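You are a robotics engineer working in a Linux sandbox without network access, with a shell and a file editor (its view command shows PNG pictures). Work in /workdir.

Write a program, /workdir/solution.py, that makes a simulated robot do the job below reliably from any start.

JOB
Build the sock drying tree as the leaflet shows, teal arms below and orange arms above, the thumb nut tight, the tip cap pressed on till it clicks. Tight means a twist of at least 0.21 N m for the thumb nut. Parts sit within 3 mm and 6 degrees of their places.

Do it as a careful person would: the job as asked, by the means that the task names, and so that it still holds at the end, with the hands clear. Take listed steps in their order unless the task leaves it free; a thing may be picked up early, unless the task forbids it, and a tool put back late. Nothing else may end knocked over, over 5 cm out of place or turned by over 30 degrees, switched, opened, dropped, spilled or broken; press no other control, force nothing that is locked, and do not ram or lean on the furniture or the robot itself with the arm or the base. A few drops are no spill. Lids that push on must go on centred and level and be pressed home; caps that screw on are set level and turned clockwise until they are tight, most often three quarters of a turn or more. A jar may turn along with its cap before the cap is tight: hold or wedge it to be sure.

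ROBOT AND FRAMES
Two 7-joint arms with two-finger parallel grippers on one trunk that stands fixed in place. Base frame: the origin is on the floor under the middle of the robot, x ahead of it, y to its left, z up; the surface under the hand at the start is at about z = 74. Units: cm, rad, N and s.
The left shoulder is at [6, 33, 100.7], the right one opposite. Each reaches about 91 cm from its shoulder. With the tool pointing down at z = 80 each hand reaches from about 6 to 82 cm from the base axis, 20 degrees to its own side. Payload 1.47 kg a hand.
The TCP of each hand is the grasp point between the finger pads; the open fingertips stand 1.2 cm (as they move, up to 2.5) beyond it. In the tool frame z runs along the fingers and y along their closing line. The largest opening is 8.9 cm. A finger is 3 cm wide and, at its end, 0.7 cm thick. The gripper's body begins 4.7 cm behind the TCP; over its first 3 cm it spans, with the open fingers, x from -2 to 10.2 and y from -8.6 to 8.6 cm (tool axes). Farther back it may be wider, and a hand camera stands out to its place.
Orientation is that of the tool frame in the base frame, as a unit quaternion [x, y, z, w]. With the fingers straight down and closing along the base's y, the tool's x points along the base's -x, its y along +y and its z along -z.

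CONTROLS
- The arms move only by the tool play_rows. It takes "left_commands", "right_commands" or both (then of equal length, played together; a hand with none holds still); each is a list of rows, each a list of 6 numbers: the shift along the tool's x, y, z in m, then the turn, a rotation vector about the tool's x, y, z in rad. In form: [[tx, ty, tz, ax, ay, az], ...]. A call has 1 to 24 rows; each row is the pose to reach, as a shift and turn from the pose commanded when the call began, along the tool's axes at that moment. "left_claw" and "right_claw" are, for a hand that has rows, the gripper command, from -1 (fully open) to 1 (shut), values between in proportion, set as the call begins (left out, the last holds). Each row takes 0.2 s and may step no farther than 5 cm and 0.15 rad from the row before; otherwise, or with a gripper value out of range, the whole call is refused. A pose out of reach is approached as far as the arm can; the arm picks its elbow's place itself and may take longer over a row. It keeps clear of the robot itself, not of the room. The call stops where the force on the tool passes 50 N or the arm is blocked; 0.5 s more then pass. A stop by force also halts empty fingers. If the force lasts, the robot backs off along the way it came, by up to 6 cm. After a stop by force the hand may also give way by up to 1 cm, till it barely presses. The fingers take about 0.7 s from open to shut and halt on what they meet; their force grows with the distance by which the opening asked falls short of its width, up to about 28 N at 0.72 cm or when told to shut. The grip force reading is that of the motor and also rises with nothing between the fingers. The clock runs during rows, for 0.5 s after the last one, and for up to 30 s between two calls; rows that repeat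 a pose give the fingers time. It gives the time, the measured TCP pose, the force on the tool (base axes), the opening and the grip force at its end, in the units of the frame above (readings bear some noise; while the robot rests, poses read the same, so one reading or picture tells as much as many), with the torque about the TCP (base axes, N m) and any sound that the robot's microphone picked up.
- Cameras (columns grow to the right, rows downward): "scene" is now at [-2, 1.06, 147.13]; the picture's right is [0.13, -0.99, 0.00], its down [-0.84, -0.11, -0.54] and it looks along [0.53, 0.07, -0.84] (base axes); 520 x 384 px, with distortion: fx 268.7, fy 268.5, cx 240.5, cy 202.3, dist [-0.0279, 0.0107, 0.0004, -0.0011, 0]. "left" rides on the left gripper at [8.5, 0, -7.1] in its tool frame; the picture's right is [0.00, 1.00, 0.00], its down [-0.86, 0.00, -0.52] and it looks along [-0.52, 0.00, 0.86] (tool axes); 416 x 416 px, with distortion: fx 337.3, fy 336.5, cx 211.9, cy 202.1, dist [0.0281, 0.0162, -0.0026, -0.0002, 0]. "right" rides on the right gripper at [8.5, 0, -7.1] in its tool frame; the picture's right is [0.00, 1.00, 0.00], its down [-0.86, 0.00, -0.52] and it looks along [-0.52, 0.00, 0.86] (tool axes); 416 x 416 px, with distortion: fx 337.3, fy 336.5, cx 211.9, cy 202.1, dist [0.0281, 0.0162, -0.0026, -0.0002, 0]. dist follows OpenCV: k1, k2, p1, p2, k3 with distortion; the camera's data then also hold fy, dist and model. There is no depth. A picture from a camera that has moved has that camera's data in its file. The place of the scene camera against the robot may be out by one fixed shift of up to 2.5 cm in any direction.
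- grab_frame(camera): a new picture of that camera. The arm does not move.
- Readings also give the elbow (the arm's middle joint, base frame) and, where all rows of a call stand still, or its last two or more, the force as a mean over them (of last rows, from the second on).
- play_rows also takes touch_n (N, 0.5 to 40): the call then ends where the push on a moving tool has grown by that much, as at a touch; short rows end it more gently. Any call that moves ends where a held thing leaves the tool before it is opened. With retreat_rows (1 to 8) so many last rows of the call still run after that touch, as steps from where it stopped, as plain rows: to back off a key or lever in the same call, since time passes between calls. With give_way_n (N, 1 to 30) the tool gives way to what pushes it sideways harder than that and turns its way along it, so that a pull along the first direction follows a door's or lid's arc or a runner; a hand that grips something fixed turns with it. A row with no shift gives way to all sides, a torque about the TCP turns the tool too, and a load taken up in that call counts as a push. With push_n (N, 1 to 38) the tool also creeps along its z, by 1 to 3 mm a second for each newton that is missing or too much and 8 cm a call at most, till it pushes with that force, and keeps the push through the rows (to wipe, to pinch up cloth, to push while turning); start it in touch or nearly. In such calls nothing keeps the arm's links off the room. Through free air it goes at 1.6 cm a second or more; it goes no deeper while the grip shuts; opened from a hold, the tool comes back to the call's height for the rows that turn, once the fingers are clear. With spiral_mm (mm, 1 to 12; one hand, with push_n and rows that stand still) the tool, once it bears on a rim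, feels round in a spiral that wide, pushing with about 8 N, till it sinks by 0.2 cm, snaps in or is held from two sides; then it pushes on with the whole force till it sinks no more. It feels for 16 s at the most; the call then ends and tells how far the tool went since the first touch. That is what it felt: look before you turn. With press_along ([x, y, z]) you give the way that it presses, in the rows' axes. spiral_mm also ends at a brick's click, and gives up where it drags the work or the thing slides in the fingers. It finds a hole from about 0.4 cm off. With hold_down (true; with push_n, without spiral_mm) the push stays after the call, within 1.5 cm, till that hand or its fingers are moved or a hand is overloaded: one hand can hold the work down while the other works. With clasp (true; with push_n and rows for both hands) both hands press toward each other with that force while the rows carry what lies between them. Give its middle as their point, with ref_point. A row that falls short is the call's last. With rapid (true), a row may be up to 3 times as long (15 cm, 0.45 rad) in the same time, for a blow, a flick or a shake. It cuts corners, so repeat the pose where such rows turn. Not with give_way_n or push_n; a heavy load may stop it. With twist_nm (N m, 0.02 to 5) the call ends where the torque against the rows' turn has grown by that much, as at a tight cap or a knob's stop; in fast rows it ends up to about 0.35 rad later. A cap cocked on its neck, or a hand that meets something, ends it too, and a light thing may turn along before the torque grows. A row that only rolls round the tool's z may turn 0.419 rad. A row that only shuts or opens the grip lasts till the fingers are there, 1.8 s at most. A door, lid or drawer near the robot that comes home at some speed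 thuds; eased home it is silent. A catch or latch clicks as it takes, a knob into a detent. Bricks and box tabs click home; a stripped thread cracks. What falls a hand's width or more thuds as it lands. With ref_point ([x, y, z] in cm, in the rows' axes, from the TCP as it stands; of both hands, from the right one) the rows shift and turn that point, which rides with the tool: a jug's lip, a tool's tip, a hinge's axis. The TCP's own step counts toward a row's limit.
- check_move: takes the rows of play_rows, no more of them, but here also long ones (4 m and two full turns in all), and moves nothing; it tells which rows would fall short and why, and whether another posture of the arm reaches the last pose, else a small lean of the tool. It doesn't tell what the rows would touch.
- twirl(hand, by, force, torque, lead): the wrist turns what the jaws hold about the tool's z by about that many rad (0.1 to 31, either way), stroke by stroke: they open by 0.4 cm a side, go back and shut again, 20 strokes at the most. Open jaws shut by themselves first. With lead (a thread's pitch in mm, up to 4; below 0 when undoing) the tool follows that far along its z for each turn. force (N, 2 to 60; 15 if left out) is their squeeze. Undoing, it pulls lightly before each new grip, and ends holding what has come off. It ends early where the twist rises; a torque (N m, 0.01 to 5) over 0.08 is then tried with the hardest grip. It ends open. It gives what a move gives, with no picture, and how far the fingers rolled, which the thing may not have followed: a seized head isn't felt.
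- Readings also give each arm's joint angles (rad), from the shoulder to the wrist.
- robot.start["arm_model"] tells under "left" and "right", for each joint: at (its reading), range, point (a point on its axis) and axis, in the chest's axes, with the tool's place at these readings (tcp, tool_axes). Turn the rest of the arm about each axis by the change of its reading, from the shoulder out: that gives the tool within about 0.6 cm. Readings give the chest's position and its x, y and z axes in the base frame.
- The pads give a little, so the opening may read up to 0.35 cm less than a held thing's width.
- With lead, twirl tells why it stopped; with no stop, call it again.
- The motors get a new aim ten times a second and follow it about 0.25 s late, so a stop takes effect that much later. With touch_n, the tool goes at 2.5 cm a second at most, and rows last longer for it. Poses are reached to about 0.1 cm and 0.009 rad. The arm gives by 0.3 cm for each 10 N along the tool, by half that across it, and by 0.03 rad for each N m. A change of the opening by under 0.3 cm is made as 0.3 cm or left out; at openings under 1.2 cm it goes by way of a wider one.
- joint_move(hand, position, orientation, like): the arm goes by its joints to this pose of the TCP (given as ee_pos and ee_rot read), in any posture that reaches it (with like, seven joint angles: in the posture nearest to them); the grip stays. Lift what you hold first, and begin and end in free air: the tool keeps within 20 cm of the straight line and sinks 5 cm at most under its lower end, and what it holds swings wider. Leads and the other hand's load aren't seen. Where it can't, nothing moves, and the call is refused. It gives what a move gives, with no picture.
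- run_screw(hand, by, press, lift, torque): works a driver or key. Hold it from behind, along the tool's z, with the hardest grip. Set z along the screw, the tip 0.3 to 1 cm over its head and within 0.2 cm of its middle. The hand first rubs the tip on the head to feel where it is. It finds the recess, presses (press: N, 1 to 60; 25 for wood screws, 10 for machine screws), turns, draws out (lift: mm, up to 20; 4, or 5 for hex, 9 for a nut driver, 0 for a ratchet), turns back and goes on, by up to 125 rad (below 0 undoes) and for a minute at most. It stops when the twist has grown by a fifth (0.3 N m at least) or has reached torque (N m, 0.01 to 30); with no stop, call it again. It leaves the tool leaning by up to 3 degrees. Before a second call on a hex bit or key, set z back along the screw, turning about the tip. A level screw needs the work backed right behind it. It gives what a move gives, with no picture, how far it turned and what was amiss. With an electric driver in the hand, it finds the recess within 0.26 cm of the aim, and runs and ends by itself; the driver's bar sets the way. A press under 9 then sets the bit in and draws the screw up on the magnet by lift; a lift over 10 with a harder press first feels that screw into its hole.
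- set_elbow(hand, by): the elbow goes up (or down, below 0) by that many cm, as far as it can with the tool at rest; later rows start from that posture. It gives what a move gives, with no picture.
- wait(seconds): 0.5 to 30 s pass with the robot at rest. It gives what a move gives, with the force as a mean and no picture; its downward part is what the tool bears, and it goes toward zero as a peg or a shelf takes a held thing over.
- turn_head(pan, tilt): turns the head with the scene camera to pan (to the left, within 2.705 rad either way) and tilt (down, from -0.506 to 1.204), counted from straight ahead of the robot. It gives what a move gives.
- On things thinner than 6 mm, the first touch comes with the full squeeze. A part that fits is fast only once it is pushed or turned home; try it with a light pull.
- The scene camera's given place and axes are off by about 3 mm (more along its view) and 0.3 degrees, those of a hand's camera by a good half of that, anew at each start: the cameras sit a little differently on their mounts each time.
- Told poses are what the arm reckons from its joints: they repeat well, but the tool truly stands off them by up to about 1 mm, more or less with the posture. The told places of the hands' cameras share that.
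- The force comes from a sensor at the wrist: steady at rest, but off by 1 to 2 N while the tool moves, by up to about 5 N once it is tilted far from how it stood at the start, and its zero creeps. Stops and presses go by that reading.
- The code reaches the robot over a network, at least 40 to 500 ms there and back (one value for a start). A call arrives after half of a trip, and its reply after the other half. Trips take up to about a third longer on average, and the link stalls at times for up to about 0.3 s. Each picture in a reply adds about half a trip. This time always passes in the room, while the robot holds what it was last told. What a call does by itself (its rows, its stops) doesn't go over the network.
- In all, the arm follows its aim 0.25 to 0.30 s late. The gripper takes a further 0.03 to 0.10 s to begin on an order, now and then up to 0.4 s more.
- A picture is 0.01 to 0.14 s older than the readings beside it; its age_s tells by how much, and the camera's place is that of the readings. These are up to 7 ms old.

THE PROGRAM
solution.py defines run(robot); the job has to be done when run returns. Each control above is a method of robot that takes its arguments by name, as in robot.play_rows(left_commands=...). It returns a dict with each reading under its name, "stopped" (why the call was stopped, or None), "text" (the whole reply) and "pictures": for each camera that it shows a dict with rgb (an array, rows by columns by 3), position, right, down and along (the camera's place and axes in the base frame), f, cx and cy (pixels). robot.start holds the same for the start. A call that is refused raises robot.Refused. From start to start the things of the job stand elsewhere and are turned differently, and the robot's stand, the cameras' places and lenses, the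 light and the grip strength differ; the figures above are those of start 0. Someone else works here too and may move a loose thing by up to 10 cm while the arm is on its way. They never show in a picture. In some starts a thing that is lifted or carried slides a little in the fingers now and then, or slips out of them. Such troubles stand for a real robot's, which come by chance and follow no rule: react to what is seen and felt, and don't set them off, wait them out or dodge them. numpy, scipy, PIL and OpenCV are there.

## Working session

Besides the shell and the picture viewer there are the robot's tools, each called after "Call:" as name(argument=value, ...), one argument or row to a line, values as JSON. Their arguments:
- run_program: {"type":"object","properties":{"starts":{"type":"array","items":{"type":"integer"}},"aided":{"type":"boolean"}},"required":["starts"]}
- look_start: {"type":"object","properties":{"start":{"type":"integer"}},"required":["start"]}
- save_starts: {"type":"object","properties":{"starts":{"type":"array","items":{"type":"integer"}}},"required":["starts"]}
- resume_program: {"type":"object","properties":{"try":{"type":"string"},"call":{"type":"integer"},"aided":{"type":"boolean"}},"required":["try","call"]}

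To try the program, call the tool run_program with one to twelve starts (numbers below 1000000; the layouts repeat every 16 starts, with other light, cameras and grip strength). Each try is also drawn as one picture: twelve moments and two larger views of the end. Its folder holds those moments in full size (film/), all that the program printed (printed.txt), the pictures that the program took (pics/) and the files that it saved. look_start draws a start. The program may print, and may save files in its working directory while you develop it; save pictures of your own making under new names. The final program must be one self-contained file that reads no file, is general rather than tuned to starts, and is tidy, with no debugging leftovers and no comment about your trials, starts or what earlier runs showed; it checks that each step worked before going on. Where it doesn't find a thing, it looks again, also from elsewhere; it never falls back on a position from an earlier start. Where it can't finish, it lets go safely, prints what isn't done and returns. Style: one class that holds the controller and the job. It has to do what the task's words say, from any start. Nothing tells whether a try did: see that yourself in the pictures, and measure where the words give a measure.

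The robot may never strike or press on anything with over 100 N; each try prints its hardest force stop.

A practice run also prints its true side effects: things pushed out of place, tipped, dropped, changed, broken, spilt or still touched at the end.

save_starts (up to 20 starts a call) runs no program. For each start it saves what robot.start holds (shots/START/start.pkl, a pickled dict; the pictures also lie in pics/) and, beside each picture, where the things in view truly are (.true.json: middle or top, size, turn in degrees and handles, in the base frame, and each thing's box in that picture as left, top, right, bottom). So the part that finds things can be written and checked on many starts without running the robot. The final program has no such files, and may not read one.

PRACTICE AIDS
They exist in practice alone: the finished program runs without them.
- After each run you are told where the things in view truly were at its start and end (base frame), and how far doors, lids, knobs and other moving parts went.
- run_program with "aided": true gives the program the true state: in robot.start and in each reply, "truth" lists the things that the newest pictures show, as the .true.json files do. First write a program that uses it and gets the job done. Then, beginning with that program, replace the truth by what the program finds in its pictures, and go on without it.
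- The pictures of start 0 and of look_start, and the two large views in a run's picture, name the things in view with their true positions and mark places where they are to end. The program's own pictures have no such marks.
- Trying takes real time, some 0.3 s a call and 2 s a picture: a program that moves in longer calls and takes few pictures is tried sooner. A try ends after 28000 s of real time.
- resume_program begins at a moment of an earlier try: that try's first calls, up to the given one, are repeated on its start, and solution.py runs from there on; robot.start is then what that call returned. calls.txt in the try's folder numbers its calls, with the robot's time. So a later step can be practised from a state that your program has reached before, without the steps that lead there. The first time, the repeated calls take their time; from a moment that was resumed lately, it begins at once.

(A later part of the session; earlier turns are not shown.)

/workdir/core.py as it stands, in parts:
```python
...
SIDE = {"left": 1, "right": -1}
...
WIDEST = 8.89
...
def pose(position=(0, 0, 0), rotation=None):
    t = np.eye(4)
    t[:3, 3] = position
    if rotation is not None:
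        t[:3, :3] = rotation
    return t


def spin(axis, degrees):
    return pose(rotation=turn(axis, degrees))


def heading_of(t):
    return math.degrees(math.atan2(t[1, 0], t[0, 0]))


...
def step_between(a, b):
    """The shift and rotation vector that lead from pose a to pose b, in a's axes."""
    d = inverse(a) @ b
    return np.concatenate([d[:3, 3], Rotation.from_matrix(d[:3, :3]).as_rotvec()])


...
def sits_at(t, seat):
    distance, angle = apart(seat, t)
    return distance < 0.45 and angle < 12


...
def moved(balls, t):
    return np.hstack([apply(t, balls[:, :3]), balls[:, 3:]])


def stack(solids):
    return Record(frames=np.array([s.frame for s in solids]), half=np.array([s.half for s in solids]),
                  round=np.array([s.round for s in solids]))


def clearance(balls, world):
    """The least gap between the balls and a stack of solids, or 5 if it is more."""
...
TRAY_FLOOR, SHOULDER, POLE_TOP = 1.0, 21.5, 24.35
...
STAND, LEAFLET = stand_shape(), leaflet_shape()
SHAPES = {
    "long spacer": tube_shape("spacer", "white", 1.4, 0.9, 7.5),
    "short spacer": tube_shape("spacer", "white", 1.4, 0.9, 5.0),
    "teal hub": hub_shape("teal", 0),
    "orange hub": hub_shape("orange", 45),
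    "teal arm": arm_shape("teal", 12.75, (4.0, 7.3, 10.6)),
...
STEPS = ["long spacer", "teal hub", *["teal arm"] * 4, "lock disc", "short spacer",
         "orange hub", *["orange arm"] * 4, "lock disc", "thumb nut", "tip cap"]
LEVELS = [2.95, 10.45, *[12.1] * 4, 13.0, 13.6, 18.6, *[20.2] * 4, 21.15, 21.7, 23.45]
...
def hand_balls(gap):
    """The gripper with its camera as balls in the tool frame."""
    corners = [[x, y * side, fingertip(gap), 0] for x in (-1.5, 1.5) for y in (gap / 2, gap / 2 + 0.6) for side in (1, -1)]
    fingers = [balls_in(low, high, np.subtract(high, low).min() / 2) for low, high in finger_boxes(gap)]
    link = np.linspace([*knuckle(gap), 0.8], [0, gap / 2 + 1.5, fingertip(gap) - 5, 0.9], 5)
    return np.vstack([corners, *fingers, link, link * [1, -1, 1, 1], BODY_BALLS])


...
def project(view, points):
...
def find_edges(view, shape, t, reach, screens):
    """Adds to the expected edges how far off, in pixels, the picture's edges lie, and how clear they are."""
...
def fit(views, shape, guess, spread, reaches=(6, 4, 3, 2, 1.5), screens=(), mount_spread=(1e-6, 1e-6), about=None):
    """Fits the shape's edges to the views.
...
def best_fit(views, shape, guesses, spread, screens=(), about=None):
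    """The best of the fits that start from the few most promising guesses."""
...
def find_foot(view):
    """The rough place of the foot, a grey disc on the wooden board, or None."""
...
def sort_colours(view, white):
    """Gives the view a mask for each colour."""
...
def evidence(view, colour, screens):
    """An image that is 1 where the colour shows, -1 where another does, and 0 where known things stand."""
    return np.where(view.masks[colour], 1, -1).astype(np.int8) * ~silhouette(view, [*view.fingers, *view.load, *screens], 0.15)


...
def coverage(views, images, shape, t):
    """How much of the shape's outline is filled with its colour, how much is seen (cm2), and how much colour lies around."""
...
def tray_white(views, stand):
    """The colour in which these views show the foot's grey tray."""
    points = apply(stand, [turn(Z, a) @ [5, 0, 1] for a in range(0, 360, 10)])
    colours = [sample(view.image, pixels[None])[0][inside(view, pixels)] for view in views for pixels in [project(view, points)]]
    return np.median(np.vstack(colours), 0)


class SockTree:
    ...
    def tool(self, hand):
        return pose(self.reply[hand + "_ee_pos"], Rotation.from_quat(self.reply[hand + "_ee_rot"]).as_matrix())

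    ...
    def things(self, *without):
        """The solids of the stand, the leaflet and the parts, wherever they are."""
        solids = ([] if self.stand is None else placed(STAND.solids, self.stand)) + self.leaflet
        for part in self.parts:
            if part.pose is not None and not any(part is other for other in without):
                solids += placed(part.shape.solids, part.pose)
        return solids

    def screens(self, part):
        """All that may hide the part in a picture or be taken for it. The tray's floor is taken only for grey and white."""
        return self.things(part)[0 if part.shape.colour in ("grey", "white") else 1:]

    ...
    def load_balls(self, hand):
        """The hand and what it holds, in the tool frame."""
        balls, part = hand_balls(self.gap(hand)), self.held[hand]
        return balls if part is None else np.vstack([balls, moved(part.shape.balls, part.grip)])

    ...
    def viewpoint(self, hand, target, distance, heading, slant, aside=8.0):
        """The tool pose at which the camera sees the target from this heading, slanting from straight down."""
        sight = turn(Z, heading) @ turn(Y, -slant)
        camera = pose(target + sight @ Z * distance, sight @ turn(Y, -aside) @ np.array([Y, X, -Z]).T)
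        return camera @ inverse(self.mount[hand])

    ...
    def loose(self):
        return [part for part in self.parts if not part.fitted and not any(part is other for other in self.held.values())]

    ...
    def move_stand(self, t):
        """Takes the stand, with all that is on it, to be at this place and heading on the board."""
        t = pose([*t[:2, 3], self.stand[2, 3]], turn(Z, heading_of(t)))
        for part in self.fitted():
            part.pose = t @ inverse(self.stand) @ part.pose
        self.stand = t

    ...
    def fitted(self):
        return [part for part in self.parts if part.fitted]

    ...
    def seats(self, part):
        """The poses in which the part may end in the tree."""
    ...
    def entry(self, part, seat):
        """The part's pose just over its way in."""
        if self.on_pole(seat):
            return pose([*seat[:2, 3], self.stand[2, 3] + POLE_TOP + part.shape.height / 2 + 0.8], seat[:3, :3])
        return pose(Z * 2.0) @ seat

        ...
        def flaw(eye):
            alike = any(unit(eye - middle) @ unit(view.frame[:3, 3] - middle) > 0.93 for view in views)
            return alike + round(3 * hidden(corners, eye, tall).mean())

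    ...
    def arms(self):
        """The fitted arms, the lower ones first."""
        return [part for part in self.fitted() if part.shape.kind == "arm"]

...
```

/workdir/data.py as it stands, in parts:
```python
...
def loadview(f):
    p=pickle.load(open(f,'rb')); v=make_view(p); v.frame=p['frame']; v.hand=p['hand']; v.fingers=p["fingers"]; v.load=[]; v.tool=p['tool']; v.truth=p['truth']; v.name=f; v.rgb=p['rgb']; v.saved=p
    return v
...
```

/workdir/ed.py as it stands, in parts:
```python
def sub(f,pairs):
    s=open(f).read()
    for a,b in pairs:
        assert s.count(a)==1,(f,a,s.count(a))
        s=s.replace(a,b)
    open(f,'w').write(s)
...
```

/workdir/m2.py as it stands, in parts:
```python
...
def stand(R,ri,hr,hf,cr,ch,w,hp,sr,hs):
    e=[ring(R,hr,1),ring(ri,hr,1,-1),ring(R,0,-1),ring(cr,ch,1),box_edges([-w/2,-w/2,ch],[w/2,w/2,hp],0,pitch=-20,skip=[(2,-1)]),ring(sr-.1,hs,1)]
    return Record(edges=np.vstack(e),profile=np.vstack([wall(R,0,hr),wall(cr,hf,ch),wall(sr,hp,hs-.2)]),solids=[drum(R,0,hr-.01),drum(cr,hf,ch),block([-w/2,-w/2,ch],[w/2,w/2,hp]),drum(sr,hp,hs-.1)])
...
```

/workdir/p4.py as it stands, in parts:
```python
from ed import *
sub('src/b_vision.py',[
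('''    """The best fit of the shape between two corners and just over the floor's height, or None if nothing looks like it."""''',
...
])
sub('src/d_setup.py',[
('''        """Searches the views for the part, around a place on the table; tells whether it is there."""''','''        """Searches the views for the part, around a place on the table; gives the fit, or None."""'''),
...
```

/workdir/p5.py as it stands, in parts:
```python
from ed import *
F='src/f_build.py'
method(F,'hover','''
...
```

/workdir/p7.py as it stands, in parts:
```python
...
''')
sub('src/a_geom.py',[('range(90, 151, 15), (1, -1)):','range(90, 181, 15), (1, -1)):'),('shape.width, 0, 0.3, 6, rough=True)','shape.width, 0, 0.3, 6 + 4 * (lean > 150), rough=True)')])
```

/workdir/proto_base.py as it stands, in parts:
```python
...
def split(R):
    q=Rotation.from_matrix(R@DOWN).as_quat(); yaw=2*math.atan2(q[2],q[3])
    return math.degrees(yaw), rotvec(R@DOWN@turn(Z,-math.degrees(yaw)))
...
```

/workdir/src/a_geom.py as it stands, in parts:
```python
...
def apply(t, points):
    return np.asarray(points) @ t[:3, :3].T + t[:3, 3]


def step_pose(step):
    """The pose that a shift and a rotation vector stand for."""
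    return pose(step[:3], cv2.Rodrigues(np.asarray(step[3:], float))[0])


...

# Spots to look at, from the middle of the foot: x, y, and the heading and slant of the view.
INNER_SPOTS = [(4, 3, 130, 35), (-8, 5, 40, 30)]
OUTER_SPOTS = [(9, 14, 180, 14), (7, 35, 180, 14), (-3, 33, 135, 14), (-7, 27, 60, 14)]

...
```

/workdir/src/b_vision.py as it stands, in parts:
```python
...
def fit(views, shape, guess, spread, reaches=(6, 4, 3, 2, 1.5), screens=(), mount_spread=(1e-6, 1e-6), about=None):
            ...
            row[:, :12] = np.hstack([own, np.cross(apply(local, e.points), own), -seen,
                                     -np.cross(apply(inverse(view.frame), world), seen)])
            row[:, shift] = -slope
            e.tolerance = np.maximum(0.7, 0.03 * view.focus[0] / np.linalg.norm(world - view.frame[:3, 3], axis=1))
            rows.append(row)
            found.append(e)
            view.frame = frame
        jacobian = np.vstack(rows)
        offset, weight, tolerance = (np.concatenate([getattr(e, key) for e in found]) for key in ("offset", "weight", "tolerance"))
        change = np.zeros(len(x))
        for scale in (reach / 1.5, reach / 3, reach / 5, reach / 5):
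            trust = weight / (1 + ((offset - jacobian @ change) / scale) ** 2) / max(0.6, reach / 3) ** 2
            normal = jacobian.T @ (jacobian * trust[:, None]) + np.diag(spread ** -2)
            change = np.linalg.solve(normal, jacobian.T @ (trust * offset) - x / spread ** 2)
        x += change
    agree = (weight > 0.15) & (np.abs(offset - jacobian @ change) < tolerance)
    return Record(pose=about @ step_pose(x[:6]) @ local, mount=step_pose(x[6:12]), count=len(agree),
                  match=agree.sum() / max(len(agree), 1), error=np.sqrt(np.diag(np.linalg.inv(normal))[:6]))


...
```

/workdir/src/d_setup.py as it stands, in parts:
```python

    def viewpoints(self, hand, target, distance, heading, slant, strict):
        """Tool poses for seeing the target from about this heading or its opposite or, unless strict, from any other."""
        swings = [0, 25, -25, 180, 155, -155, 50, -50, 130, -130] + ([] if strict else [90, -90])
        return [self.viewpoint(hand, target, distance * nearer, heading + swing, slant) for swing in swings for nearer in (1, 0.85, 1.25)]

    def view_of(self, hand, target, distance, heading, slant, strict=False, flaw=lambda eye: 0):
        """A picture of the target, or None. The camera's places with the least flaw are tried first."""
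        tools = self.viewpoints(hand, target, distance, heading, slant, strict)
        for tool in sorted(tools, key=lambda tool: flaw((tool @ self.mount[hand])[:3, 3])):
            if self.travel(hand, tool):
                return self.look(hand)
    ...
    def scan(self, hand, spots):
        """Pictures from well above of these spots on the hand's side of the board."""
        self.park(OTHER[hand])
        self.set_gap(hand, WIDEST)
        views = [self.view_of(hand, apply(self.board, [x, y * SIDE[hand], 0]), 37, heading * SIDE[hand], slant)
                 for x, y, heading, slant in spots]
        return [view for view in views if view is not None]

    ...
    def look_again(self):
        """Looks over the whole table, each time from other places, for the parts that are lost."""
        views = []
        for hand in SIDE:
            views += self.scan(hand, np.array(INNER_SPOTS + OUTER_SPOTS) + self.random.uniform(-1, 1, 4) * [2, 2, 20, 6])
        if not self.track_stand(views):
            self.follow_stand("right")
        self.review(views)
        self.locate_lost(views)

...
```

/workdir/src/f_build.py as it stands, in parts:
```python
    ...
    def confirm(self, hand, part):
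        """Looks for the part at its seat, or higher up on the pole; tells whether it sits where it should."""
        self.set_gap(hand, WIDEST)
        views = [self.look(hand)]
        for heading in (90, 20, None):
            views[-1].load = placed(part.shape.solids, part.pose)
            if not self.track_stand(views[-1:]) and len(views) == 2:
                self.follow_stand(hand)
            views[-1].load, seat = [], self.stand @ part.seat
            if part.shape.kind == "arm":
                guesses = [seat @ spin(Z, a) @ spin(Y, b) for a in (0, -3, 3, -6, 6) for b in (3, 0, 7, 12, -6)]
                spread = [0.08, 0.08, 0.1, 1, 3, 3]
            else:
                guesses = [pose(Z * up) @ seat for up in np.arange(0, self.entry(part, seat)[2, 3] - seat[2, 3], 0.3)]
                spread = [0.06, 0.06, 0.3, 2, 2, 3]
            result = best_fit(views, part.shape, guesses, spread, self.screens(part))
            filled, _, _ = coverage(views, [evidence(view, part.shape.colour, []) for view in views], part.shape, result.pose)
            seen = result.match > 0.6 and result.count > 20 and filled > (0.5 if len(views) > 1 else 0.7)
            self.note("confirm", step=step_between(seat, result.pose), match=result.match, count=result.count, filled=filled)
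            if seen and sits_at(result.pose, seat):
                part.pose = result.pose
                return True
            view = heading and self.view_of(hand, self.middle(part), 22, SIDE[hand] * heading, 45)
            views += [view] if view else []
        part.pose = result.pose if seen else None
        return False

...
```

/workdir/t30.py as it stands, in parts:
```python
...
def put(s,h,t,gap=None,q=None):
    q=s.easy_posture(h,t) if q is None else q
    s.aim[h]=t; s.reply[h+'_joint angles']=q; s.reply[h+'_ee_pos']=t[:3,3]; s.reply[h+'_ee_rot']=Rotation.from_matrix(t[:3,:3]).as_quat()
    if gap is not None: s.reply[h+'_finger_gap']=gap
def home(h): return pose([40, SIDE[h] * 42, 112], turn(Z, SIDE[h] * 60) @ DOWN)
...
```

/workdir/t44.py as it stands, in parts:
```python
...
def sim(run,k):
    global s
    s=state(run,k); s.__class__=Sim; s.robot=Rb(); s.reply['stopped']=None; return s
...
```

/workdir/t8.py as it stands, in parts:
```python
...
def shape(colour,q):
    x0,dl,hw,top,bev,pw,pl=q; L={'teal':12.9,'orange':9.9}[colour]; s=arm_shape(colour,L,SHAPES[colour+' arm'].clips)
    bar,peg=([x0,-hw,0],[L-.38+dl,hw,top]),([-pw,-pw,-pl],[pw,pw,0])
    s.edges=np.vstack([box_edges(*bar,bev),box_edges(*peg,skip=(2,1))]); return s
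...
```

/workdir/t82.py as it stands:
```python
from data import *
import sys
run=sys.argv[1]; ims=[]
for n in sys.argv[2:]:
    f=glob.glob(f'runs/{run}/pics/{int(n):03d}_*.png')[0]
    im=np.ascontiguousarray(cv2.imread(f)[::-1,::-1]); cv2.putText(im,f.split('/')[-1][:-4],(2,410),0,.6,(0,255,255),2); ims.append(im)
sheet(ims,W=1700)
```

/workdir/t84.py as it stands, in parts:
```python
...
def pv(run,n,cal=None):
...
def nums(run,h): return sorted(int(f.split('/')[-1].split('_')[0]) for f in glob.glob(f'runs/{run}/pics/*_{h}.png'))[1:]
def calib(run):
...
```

View /workdir/v/a.png

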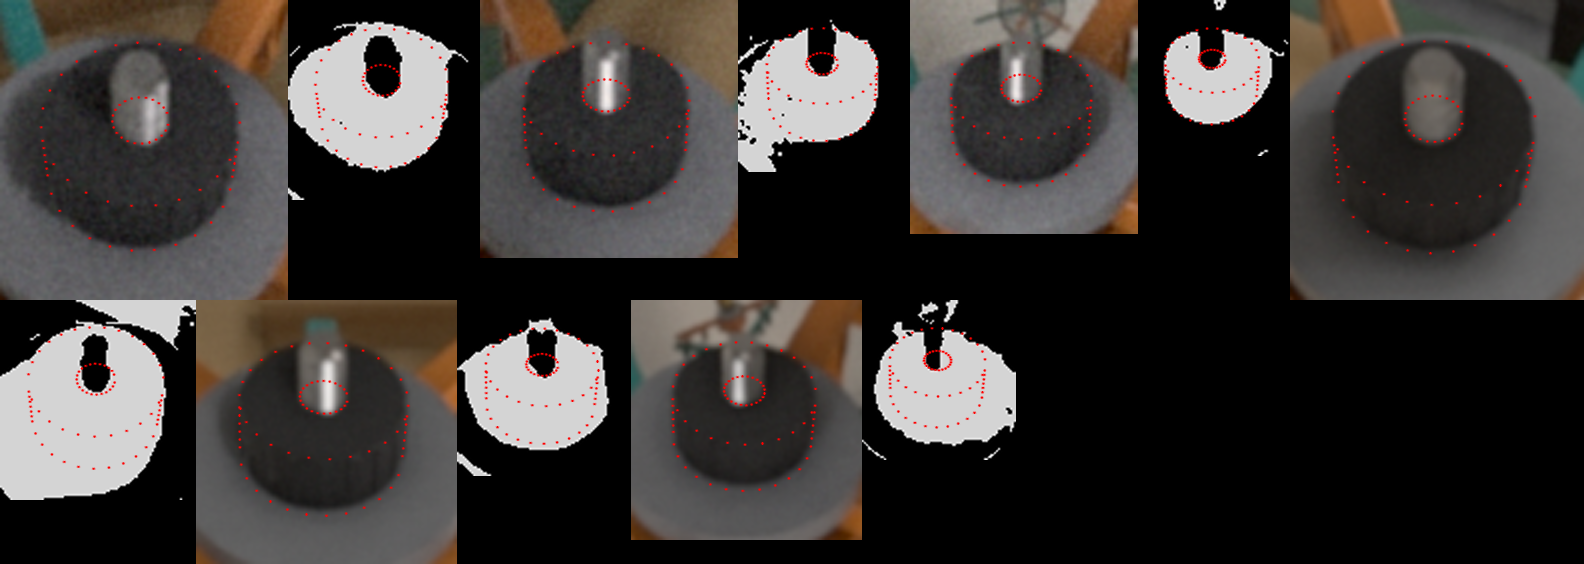

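```bash
cd /workdir && cat t30.py | head -20; cat > t85.py <<'E'
from t44 import *
import sys,os
from multiprocessing import Pool
def score(s,part,seat,views):
    if part.shape.kind=='arm':
        guesses = [seat @ spin(Z, a) @ spin(Y, b) for a in (0, -3, 3, -6, 6) for b in (3, 0, 7, 12, -6)]; spread = [0.08, 0.08, 0.1, 1, 3, 3]
    else:
        guesses = [pose(Z * up) @ seat for up in np.arange(0, s.entry(part, seat)[2, 3] - seat[2, 3], 0.3)]; spread = [0.06, 0.06, 0.3, 2, 2, 3]
    scr=s.screens(part)
    r=best_fit(views,part.shape,guesses,spread,scr)
    filled,_,spilt=coverage(views,[evidence(v,part.shape.colour,[]) for v in views],part.shape,r.pose)
    E=[find_edges(v,part.shape,r.pose,1.5,scr) for v in views]
    w,o,ol=(np.concatenate([getattr(e,k) for e in E]) for k in('weight','offset','outline'))
    ag=(w>.15)&(abs(o)<1.0)
    return [r.match,r.count,filled,spilt,ag[ol].mean() if ol.any() else 0,sits_at(r.pose,seat)]
def one(run):
    out=[]
    V=[loadview(f) for f in sorted(glob.glob(f'runs/{run}/*t.pkl'))]
    for k in (1,2,7,8,9,14,15,16,6,13):
        if not os.path.exists(f'runs/{run}/state_{k}.pk'): continue
        s=sim(run,k)
        v=[v for v in V if v.saved['fitted']==k-1][-1]; sort_colours(v,s.white[v.hand])
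        part=max([p for p in s.fitted() if p.name==STEPS[k-1]],key=lambda p:p.pose[2,3])
        if k not in(6,13): out.append((run,k,1,score(s,part,s.stand@part.seat,[v])))
        if k in(1,6,7,8,13,14,15):
            nxt=[p for p in s.loose() if p.name==STEPS[k]][0]; nxt.pose=None
            out.append((run,k+1,0,score(s,nxt,s.seats(nxt)[0],[v])))
        if k==1:
            for v in V[1:3]:
                v.frame=v.told@s.mount_error[v.hand]; sort_colours(v,s.white[v.hand]); out.append((run,1,0,score(s,part,s.board@part.seat,[v])))
    return out
if __name__=='__main__':
    runs=[f.split('/')[1] for f in sorted(glob.glob('runs/0[45]*/state_16.pk'))]
    R=sum(Pool(2).map(one,runs),[]); pickle.dump(R,open('conf.pk','wb'))
    for k in (1,2,7,8,9,14,15,16):
        for pos in (1,0):
            a=np.array([x[3] for x in R if x[1]==k and x[2]==pos],float); P=[0,5,50] if pos else [50,95,100]
            print(f'{STEPS[k-1]:13s}',pos,len(a),*(f'{n} {np.percentile(a[:,i],P)}' for i,n in((0,'match'),(4,'outl'),(2,'filled'),(3,'spilt'))))
E
time python3 t85.py
```

```text
from data import *
import sys,time
def state(run,k):
    _,d=pickle.load(open(f'runs/{run}/state_{k}.pk','rb')); s=SockTree.__new__(SockTree); s.__dict__.update(d)
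    for p in s.parts: p.shape=SHAPES[p.name]
    return s
def put(s,h,t,gap=None,q=None):
    q=s.easy_posture(h,t) if q is None else q
    s.aim[h]=t; s.reply[h+'_joint angles']=q; s.reply[h+'_ee_pos']=t[:3,3]; s.reply[h+'_ee_rot']=Rotation.from_matrix(t[:3,:3]).as_quat()
    if gap is not None: s.reply[h+'_finger_gap']=gap
def home(h): return pose([40, SIDE[h] * 42, 112], turn(Z, SIDE[h] * 60) @ DOWN)
if __name__=='__main__':
    s=state('029_start45',5)
    p=pickle.load(open(sorted(glob.glob('runs/029_start45/*.pkl'))[85],'rb'))
    T=[t for t in p['truth'] if 'teal clip' in t['name'] and t['centre'][2]<82][0]; print(T)
    part=[p for p in s.loose() if p.name=='teal arm'][0]; sh=part.shape
    part.pose=pose(T['centre'],turn(Z,T['yaw']))@pose([-(sh.length/2-.31),0,.94]); part.misses=[]
    print(s.middle(part),s.stand[:3,3])
    for h in SIDE: put(s,h,home(h),WIDEST)
    pl=s.plan(part,s.rests(part,s.middle(part)),rough=True); h=pl.hand
long spacer   1 54 match [0.61 0.68 0.81] outl [0.71 0.74 0.87] filled [0.92 0.99 1.03] spilt [0.52 0.53 1.  ]
long spacer   0 108 match [0.34 0.6  0.84] outl [0.41 0.68 0.82] filled [1.04 1.04 1.05] spilt [0.99 1.   1.  ]
teal hub      1 54 match [0.86 0.92 0.96] outl [0.89 0.93 0.98] filled [0.78 0.8  0.84] spilt [0. 0. 0.]
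teal hub      0 54 match [0.27 0.47 0.59] outl [0.29 0.48 0.59] filled [0.   0.01 0.04] spilt [0.   0.03 0.05]
lock disc     1 54 match [0.72 0.76 0.85] outl [0.74 0.84 0.92] filled [0.9  0.94 0.97] spilt [0.1  0.16 0.34]
lock disc     0 54 match [0.38 0.64 0.82] outl [0.41 0.73 0.88] filled [0.81 1.1  1.14] spilt [0.52 1.   1.  ]
short spacer  1 54 match [0.76 0.82 0.94] outl [0.85 0.86 0.98] filled [0.91 0.96 1.  ] spilt [0.27 0.38 0.53]
short spacer  0 54 match [0.26 0.37 0.45] outl [0.27 0.4  0.45] filled [0.46 0.68 0.93] spilt [0.35 0.55 0.61]
orange hub    1 54 match [0.9  0.92 0.96] outl [0.91 0.95 0.98] filled [0.79 0.8  0.9 ] spilt [0. 0. 0.]
orange hub    0 54 match [0.3  0.47 0.65] outl [0.34 0.46 0.65] filled [0.   0.12 0.19] spilt [0.03 0.12 0.16]
lock disc     1 54 match [0.84 0.86 0.92] outl [0.9  0.92 0.98] filled [0.96 0.97 0.97] spilt [0.   0.   0.02]
lock disc     0 54 match [0.29 0.41 0.44] outl [0.31 0.46 0.49] filled [0.2  0.41 0.59] spilt [0.19 0.35 0.44]
thumb nut     1 54 match [0.62 0.66 0.74] outl [0.73 0.8  0.91] filled [0.74 0.87 0.93] spilt [0.   0.07 0.28]
thumb nut     0 54 match [0.29 0.38 0.43] outl [0.29 0.43 0.46] filled [0.35 0.79 0.98] spilt [0.46 0.76 0.83]
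tip cap       1 54 match [0.74 0.8  0.92] outl [0.79 0.88 0.97] filled [0.77 0.79 0.83] spilt [0. 0. 0.]
tip cap       0 54 match [0.32 0.45 0.49] outl [0.33 0.49 0.54] filled [0.   0.   0.06] spilt [0. 0. 0.]
real	2m55.889s
user	4m43.223s
sys	0m12.096s
```

```bash
cd /workdir && cat > t86.py <<'E'
from t84 import *
run='051_start112'; cal=calib(run); st=cal['stand']
ns=sorted(nums(run,'left')+nums(run,'right')); out=[]
sh=SHAPES['teal arm']
for n in [n for n in ns if n>=880]:
    v=pv(run,n,cal); res=[]
    for k in range(4):
        seat=st@pose(Z*LEVELS[2])@SHAPES['teal hub'].sockets[k]@pose(-Z*.8)
        r=best_fit([v],sh,[seat@spin(Z,a) for a in (0,3,6,9)],[0.2,0.2,0.03,1,.5,3])
        if r.match>.65 and r.count>60: res.append(step_between(seat,r.pose)[5]*57.3)
    if res: out.append(f'{n}:{np.median(res):.0f}')
print(' '.join(out))
E
python3 t86.py; grep -v -E 'play_rows$|check_move$|grab_frame$|joint_move$' runs/051_start112/calls.txt | awk '$1>834' | cut -c1-140 | head -30
```

```text
893:-0 896:-0 900:-0 922:4 925:4 940:5 943:4 947:5 955:4 959:6 962:5 977:5 980:4 998:5 1001:4 1004:5 1021:5 1025:4 1028:5 1044:5 1047:4 1050:5 1066:4 1074:5 1078:4 1093:5 1096:4 1113:4 1116:4 1119:5 1134:5 1138:5 1142:5 1148:5 1151:5 1154:5 1168:4 1171:4 1174:5 1189:5 1192:4 1195:5 1213:5 1217:4 1220:4 1234:4 1237:6 1240:5 1255:4 1258:5 1277:5 1280:6 1283:5 1298:4 1301:5 1320:5 1323:5 1326:5 1330:5 1333:5 1336:5 1339:5 1362:5 1365:4 1368:5 1383:4 1386:4 1389:4 1393:4 1396:5 1399:4 1402:5 1418:4 1421:4 1425:5 1447:5 1451:5 1454:5 1457:4 1460:5 1475:5 1478:5 1481:5 1499:5 1502:5 1507:5 1510:5 1513:4 1517:5 1532:4 1535:4 1538:4
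```

```bash
cd /workdir && python3 t82.py 051_start112 893 896 900 903 906 909 918 922; cat > /tmp/a.py <<'E'
from t84 import *
run='051_start112'
for n in (887,893,896,900,903,906,909,918,922):
    v=pv(run,n); print(n,v.hand,v.tool[:3,3],v.tool[:3,2],v.tool[:3,0])
E
PYTHONPATH=. python3 /tmp/a.py; grep -c grab runs/051_start112/calls.txt;  ls runs/051_start112/pics/*.png | sed 's/.*\///' | sort -n | awk -F_ '$1>0{n++; if($1>=887&&$1<=922) printf "%s:%s ",$1,n}'; awk '/grab_frame/{n++} n>=142&&n<=152{printf "%s:%s:%s ",$1,$2,substr($4,1,4)}' runs/051_start112/calls.txt
```

```text
340
887:160 893:161 896:162 900:163 903:164 906:165 909:166 918:167 922:168 693:1417.7:grab 694:1419.0:play 695:1421.7:play 696:1423.2:play 697:1424.9:play 698:1426.3:play 699:1428.4:play 700:1428.7:grab 701:1431.0:join 702:1431.5:chec 703:1436.8:play 704:1437.2:grab 705:1438.3:chec 706:1441.6:play 707:1442.0:grab 708:1442.5:chec 709:1446.2:play 710:1446.6:grab 711:1450.0:chec 712:1454.3:play 713:1455.8:join 714:1457.7:play 715:1458.2:chec 716:1462.5:play 717:1465.6:play 718:1467.5:play 719:1469.3:play 720:1470.6:play 721:1472.5:play 722:1473.0:chec 723:1475.5:play 724:1475.9:grab 725:1476.5:chec 726:1480.2:play 727:1480.5:grab 728:1484.0:chec 729:1488.0:play 730:1488.4:chec 731:1492.1:play 732:1492.4:grab 733:1493.0:chec 734:1497.4:play 735:1497.7:grab 736:1505.0:play 737:1505.4:chec 738:1508.1:play 739:1508.5:grab 740:1511.8:play 741:1513.7:play 742:1515.6:play 743:1516.0:chec 744:1520.4:play 745:1520.7:grab 746:1522.1:play 747:1526.2:play 748:1527.3:play 749:1529.0:play 750:1530.3:play 751:1532.0:play Traceback (most recent call last):
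  File "/tmp/a.py", line 1, in <module>
    from t84 import *
  File "/workdir/t84.py", line 1, in <module>
    from data import *
  File "/workdir/data.py", line 1, in <module>
    from core import *
  File "/workdir/core.py", line 12, in <module>
    import cv2
ModuleNotFoundError: No module named 'cv2'
```

View /workdir/v/a.png

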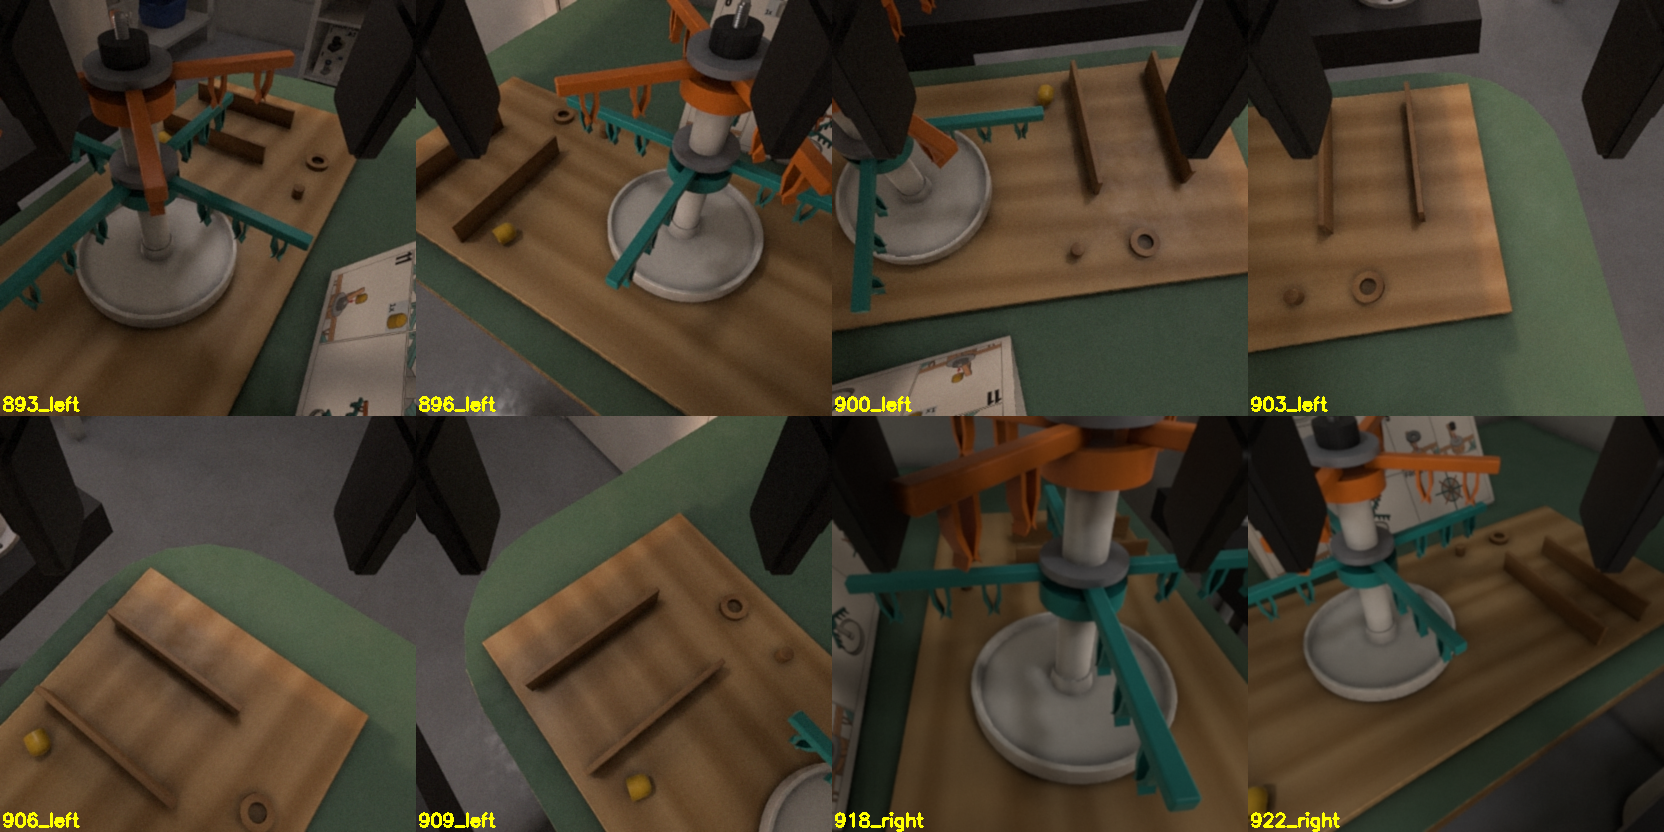

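```bash
cd /workdir && cat > t87.py <<'E'
from t84 import *
from t44 import *
run='051_start112'; cal=calib(run)
s=sim('050_start208',15); print(s.stand[:3,3],cal['stand'][:3,3])
s.move_stand(cal['stand'])
for h in SIDE: put(s,h,home(h),WIDEST)
W=stack(s.things())
for n in (887,893,896,900,903,906,909,918,922,925):
    v=pv(run,n,cal); res=[]
    for a in s.arms():
        seat=s.stand@a.seat
        r=best_fit([v],a.shape,[seat@spin(Z,x) for x in (0,3,6,9,-3)],[0.2,0.2,0.03,1,1,3])
        res.append(f'{step_between(seat,r.pose)[5]*57.3:.0f}' if r.match>.6 and r.count>40 else '-')
    print(n,v.hand,v.tool[:3,3],v.tool[:3,2],v.tool[:3,0],clearance(moved(hand_balls(WIDEST),v.tool),W).round(2),*res)
print([round(heading_of(a.pose)) for a in s.arms()])
E
python3 t87.py; awk '/grab_frame/{n++} n>=166&&n<=168{printf "%s:%s:%s ",$1,$2,substr($4,1,4)}' runs/051_start112/calls.txt; ls runs/051_start112 runs/051_start112/film
```

```text
[44.82  3.25 75.27] [44.86  3.16 75.28]
887 right [ 40.04   4.94 109.97] [ 0.35 -0.13 -0.93] [-0.87  0.32 -0.37] 5.0 - - - - 0 1 - -
893 left [ 55.49  -4.34 100.81] [-0.1   0.16 -0.98] [ 0.52 -0.83 -0.19] 3.84 -1 -1 0 - 1 - - 1
896 left [ 30.4    2.52 101.58] [ 0.08  0.05 -1.  ] [-0.84 -0.53 -0.1 ] 5.0 0 - - -0 1 - 2 -
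900 left [ 55.96  15.86 102.86] [ 0.17 -0.03 -0.98] [ 0.98 -0.13  0.18] 5.0 0 - -0 - - - - -
903 left [ 53.91  36.94 102.81] [ 0.18 -0.03 -0.98] [ 0.97 -0.13  0.18] 5.0 - - - - - - - -
906 left [ 43.46  34.14 103.03] [ 0.1  -0.14 -0.98] [ 0.59 -0.78  0.18] 5.0 - - - - - - - -
909 left [ 38.05  28.2  103.01] [-0.11 -0.14 -0.98] [-0.6  -0.78  0.18] 5.0 - - - - - - - -
918 right [48.99 11.39 95.27] [-0.04 -0.28 -0.96] [ 0.12  0.95 -0.28] 0.45 - - -2 - - - - -
922 right [ 26.15   5.67 100.58] [ 0.17 -0.11 -0.98] [-0.83  0.53 -0.2 ] 5.0 - 4 - 5 - 3 - -
925 right [ 56.5   -8.91 102.77] [ 0.08  0.01 -1.  ] [0.99 0.14 0.08] 5.0 - 3 5 - - - - -
[91, -89, 1, 180, 47, -133, 138, -42]
847:1738.1:grab 848:1738.7:chec 849:1740.8:play 850:1742.3:join 851:1745.1:chec 852:1749.4:play 853:1751.6:play 854:1753.1:play 855:1754.8:play 856:1755.2:grab 857:1756.0:chec 858:1758.3:play 859:1762.8:play 860:1763.2:grab 861:1763.8:chec 862:1768.9:play runs/051_start112:
calls.txt
film
film.png
pics
printed.txt
solution.py

runs/051_start112/film:
00_0s.png
01_47s.png
02_160s.png
03_251s.png
04_388s.png
05_634s.png
06_968s.png
07_1197s.png
08_1476s.png
09_1820s.png
10_2487s.png
11_2841s.png
```

```bash
cd /workdir && cat > t88.py <<'E'
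from t84 import *
from multiprocessing import Pool
def one(run):
    out=[]
    for h in SIDE:
      try:
        views=[pv(run,n) for n in nums(run,h)[:6]]
        foot=find_foot(views[0]); top=foot+Z*(POLE_TOP-1.5)
        views=[v for v in views if np.linalg.norm(project(v,top)-v.centre)<60]
        guess=fit(views,STAND,pose(foot),[1, 1, 0.005, 0.1, 0.1, 0.1], (24, 16, 10, 6)).pose
        r=fit(views, STAND, guess, [0.3, 0.3, 0.07, 0.1, 0.1, 0.1], (8, 6, 4, 3, 2, 1.5, 1.5), mount_spread=(0.2, 0.23))
        out.append((r.match,len(views),tray_white(views,r.pose).mean(),run,h))
      except Exception as e: print(run,h,e)
    return out
runs=[f.split('/')[1] for f in sorted(glob.glob('runs/0[345]*')) if len(glob.glob(f+'/pics/*.png'))>100]
R=sorted(sum(Pool(2).map(one,runs),[]))
print(len(R),np.percentile([r[0] for r in R],[0,1,5,50]),np.percentile([r[2] for r in R],[0,5,50,95,100]),min(r[1] for r in R))
for r in R[:5]: print(r)
E
time python3 t88.py; cat runs/050*/log.txt runs/049*/log.txt | grep ' stand ' | sed 's/.*match=\([0-9.]*\) count=\([0-9]*\).*/\1 \2/' | python3 -c "
import sys,numpy as np
a=np.loadtxt(sys.stdin); a=a[a[:,1]>40]; print(len(a),np.percentile(a[:,0],[0,1,5,10,50]))"; grep -c ' follow match' runs/050*/log.txt runs/049*/log.txt | cut -d: -f2 | xargs
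```

```text
232 [0.79 0.8  0.83 0.91] [ 79.03  94.97 118.92 150.95 182.03] 4
(np.float64(0.7941176470588235), 6, np.float32(151.00665), '041_start89', 'right')
(np.float64(0.7971582557569818), 6, np.float32(100.57858), '036_start65', 'right')
(np.float64(0.799901912702305), 6, np.float32(150.5342), '046_start89', 'right')
(np.float64(0.8052708638360175), 6, np.float32(104.77075), '051_start112', 'right')
(np.float64(0.8087804878048781), 6, np.float32(116.62625), '051_start126', 'right')
849 [0.42   0.6796 0.75   0.78   0.87  ]
0 0 0 0 0 0 0 0 1 1 1 1 2 1 1 2 1 1 1 1
real	1m58.672s
user	3m45.722s
sys	0m2.619s
```

```bash
cd /workdir && cat ed.py && cat > p9.py <<'E'
from ed import *
sub('src/b_vision.py',[
('''        offset, weight, tolerance = (np.concatenate([getattr(e, key) for e in found]) for key in ("offset", "weight", "tolerance"))
''','''        offset, weight, tolerance, outline = (np.concatenate([getattr(e, key) for e in found]) for key in ("offset", "weight", "tolerance", "outline"))
'''),
('''    return Record(pose=about @ step_pose(x[:6]) @ local, mount=step_pose(x[6:12]), count=len(agree),
                  match=agree.sum() / max(len(agree), 1), error=np.sqrt(np.diag(np.linalg.inv(normal))[:6]))
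''','''    return Record(pose=about @ step_pose(x[:6]) @ local, mount=step_pose(x[6:12]), error=np.sqrt(np.diag(np.linalg.inv(normal))[:6]),
                  count=len(agree), match=agree.sum() / max(len(agree), 1), outline_match=agree[outline].sum() / max(outline.sum(), 1))
''')])
sub('src/f_build.py',[
('''            seen = result.match > 0.6 and result.count > 20 and filled > (0.5 if len(views) > 1 else 0.7)
''','''            least = 0.5 if len(views) > 1 else 0.65
            seen = result.count > 20 and result.outline_match > least and filled > least
'''),
('''step=step_between(seat, result.pose), match=result.match, count=result.count, filled=filled)''','''step=step_between(seat, result.pose), match=result.match, count=result.count, filled=filled, outline=result.outline_match)''')])
sub('src/d_setup.py',[
('''    def viewpoints(self, hand, target, distance, heading, slant, strict):
        """Tool poses for seeing the target from about this heading or its opposite or, unless strict, from any other."""
        swings = [0, 25, -25, 180, 155, -155, 50, -50, 130, -130] + ([] if strict else [90, -90])
        return [self.viewpoint(hand, target, distance * nearer, heading + swing, slant) for swing in swings for nearer in (1, 0.85, 1.25)]

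    def view_of(self, hand, target, distance, heading, slant, strict=False, flaw=lambda eye: 0):
        """A picture of the target, or None. The camera's places with the least flaw are tried first."""
        tools = self.viewpoints(hand, target, distance, heading, slant, strict)
        for tool in sorted(tools, key=lambda tool: flaw((tool @ self.mount[hand])[:3, 3])):
''','''    def viewpoints(self, hand, target, distance, heading, slant, strict=False, flaw=lambda eye: 0):
        """Tool poses for seeing the target from about this heading or its opposite or, unless strict, from any other.

        Those come first where the hand has room and the camera's place has the least flaw.
        """
        world, load = self.world(hand), self.load_balls(hand)
        swings = [0, 25, -25, 180, 155, -155, 50, -50, 130, -130] + ([] if strict else [90, -90])
        tools = [self.viewpoint(hand, target, distance * nearer, heading + swing, slant) for swing in swings for nearer in (1, 0.85, 1.25)]
        return sorted(tools, key=lambda tool: 3 * max(0, 2 - clearance(moved(load, tool), world)) + flaw((tool @ self.mount[hand])[:3, 3]))

    def view_of(self, hand, target, *wishes):
        """A picture of the target from the first of its viewpoints that the hand gets to, or None."""
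        for tool in self.viewpoints(hand, target, *wishes):
'''),
('''        """Looks over the whole table, each time from other places, for the parts that are lost."""''','''        """Looks over the whole table and the tree, each time from other places, for the parts that are lost."""'''),
('''self.random.uniform(-1, 1, 4) * [2, 2, 20, 6])''','''self.random.uniform(-1, 1, 5) * [2, 2, 0, 20, 6])'''),
('''apply(self.board, [x, y * SIDE[hand], 0]), 37, heading * SIDE[hand], slant)
                 for x, y, heading, slant in spots]''','''apply(self.board, [x, y * SIDE[hand], z]), 37, heading * SIDE[hand], slant)
                 for x, y, z, heading, slant in spots]''')])
sub('src/a_geom.py',[
('''x, y, and the heading and slant of the view.
INNER_SPOTS = [(4, 3, 130, 35), (-8, 5, 40, 30)]
OUTER_SPOTS = [(9, 14, 180, 14), (7, 35, 180, 14), (-3, 33, 135, 14), (-7, 27, 60, 14)]''','''x, y, z, and the heading and slant of the view.
INNER_SPOTS = [(4, 3, 4, 130, 35), (0, 0, 12, 85, 30), (-8, 5, 0, 40, 30)]
OUTER_SPOTS = [(9, 14, 0, 180, 14), (7, 35, 0, 180, 14), (-3, 33, 0, 135, 14), (-7, 27, 0, 60, 14)]''')])
E
python3 p9.py && python3 mk.py && cat > t89.py <<'E'
from t44 import *
import t44
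for run,k in (('050_start208',15),('050_start205',6),('050_start210',15)):
    s=sim(run,k)
    for h in SIDE: put(s,h,home(h),WIDEST)
    s.look=lambda h:(print(h[0],s.aim[h][:3,3].round(),clearance(moved(s.load_balls(h),s.aim[h]),s.world(h)).round(1),end='; ') or 1)
    s.robot.joint_move=lambda hand,position,like,orientation:(put(s,hand,pose(position,Rotation.from_quat(orientation).as_matrix()),None,np.array(like)),s.reply)[1]
    for rep in range(2):
      for h in SIDE: s.scan(h,np.array(INNER_SPOTS+OUTER_SPOTS[:1])+s.random.uniform(-1,1,5)*[2,2,0,20,6]); print()
E
time python3 t89.py
```

```text
def sub(f,pairs):
    s=open(f).read()
    for a,b in pairs:
        assert s.count(a)==1,(f,a,s.count(a))
        s=s.replace(a,b)
    open(f,'w').write(s)
def method(f,name,new):
    """replace a whole method (or append after another with name '+after')"""
    import re
    s=open(f).read(); add=name.startswith('+'); name=name.lstrip('+')
    m=re.search(r'^    def '+name+r'\(.*?(?=^    def |^    # ---|\Z)',s,re.S|re.M); assert m,name
    new=new.strip('\n')+'\n'; last=m.end()==len(s)
    body=(m.group(0).rstrip('\n')+'\n\n' if add else '')+(new if new.strip() else '')
    if body and not last: body+='\n'
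    open(f,'w').write(s[:m.start()]+body+s[m.end():])
2090 lines, longest 163
l [ 52.  -0. 106.] 5.0; l [ 42.  -3. 114.] 5.0; l [ 30.   5. 102.] 5.0; l [ 51.  18. 103.] 5.0; 
r [ 56.   4. 101.] 3.8; r [ 48.   8. 109.] 5.0; r [ 35.   5. 102.] 4.6; r [ 55. -10. 103.] 5.0; 
l [ 51.  -2. 105.] 5.0; l [ 40.  -3. 114.] 5.0; l [ 29.   6. 102.] 5.0; l [ 51.  18. 103.] 5.0; 
r [ 55.   6. 100.] 2.4; r [ 45.  10. 109.] 5.0; r [ 31.   5. 102.] 4.8; r [ 55. -10. 103.] 5.0; 
l [ 32.   5. 103.] 5.0; l [ 35. -15. 108.] 5.0; l [ 23. -11. 100.] 5.0; l [ 52.   7. 103.] 5.0; 
r [ 55.  -3. 104.] 5.0; r [ 43.   4. 113.] 5.0; r [ 27.  -3. 101.] 5.0; r [ 52. -21. 103.] 5.0; 
l [ 49. -10. 100.] 5.0; l [ 39. -14. 108.] 5.0; l [ 25.  -9. 101.] 5.0; l [ 50.   7. 103.] 5.0; 
r [ 50.  -2. 105.] 5.0; r [ 39.   1. 114.] 5.0; r [ 26.  -7. 102.] 5.0; r [ 48. -20. 103.] 5.0; 
l [ 57.   4. 100.] 2.8; l [ 46.  -1. 113.] 5.0; l [ 31.   9. 101.] 5.0; l [ 60.  22. 103.] 5.0; 
r [ 41.  -5. 113.] 5.0; r [ 46.  14. 109.] 5.0; r [ 34.  10. 102.] 5.0; r [ 57.  -5. 103.] 5.0; 
l [ 60.   7. 100.] 2.2; l [ 51.   0. 113.] 5.0; l [ 36.   8. 101.] 5.0; l [ 61.  24. 103.] 5.0; 
r [ 50.  -2. 105.] 5.0; r [ 46.  13. 109.] 5.0; r [ 35.   8. 102.] 5.0; r [ 58.  -4. 103.] 5.0; 
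real	0m16.833s
user	0m16.692s
sys	0m0.048s
```

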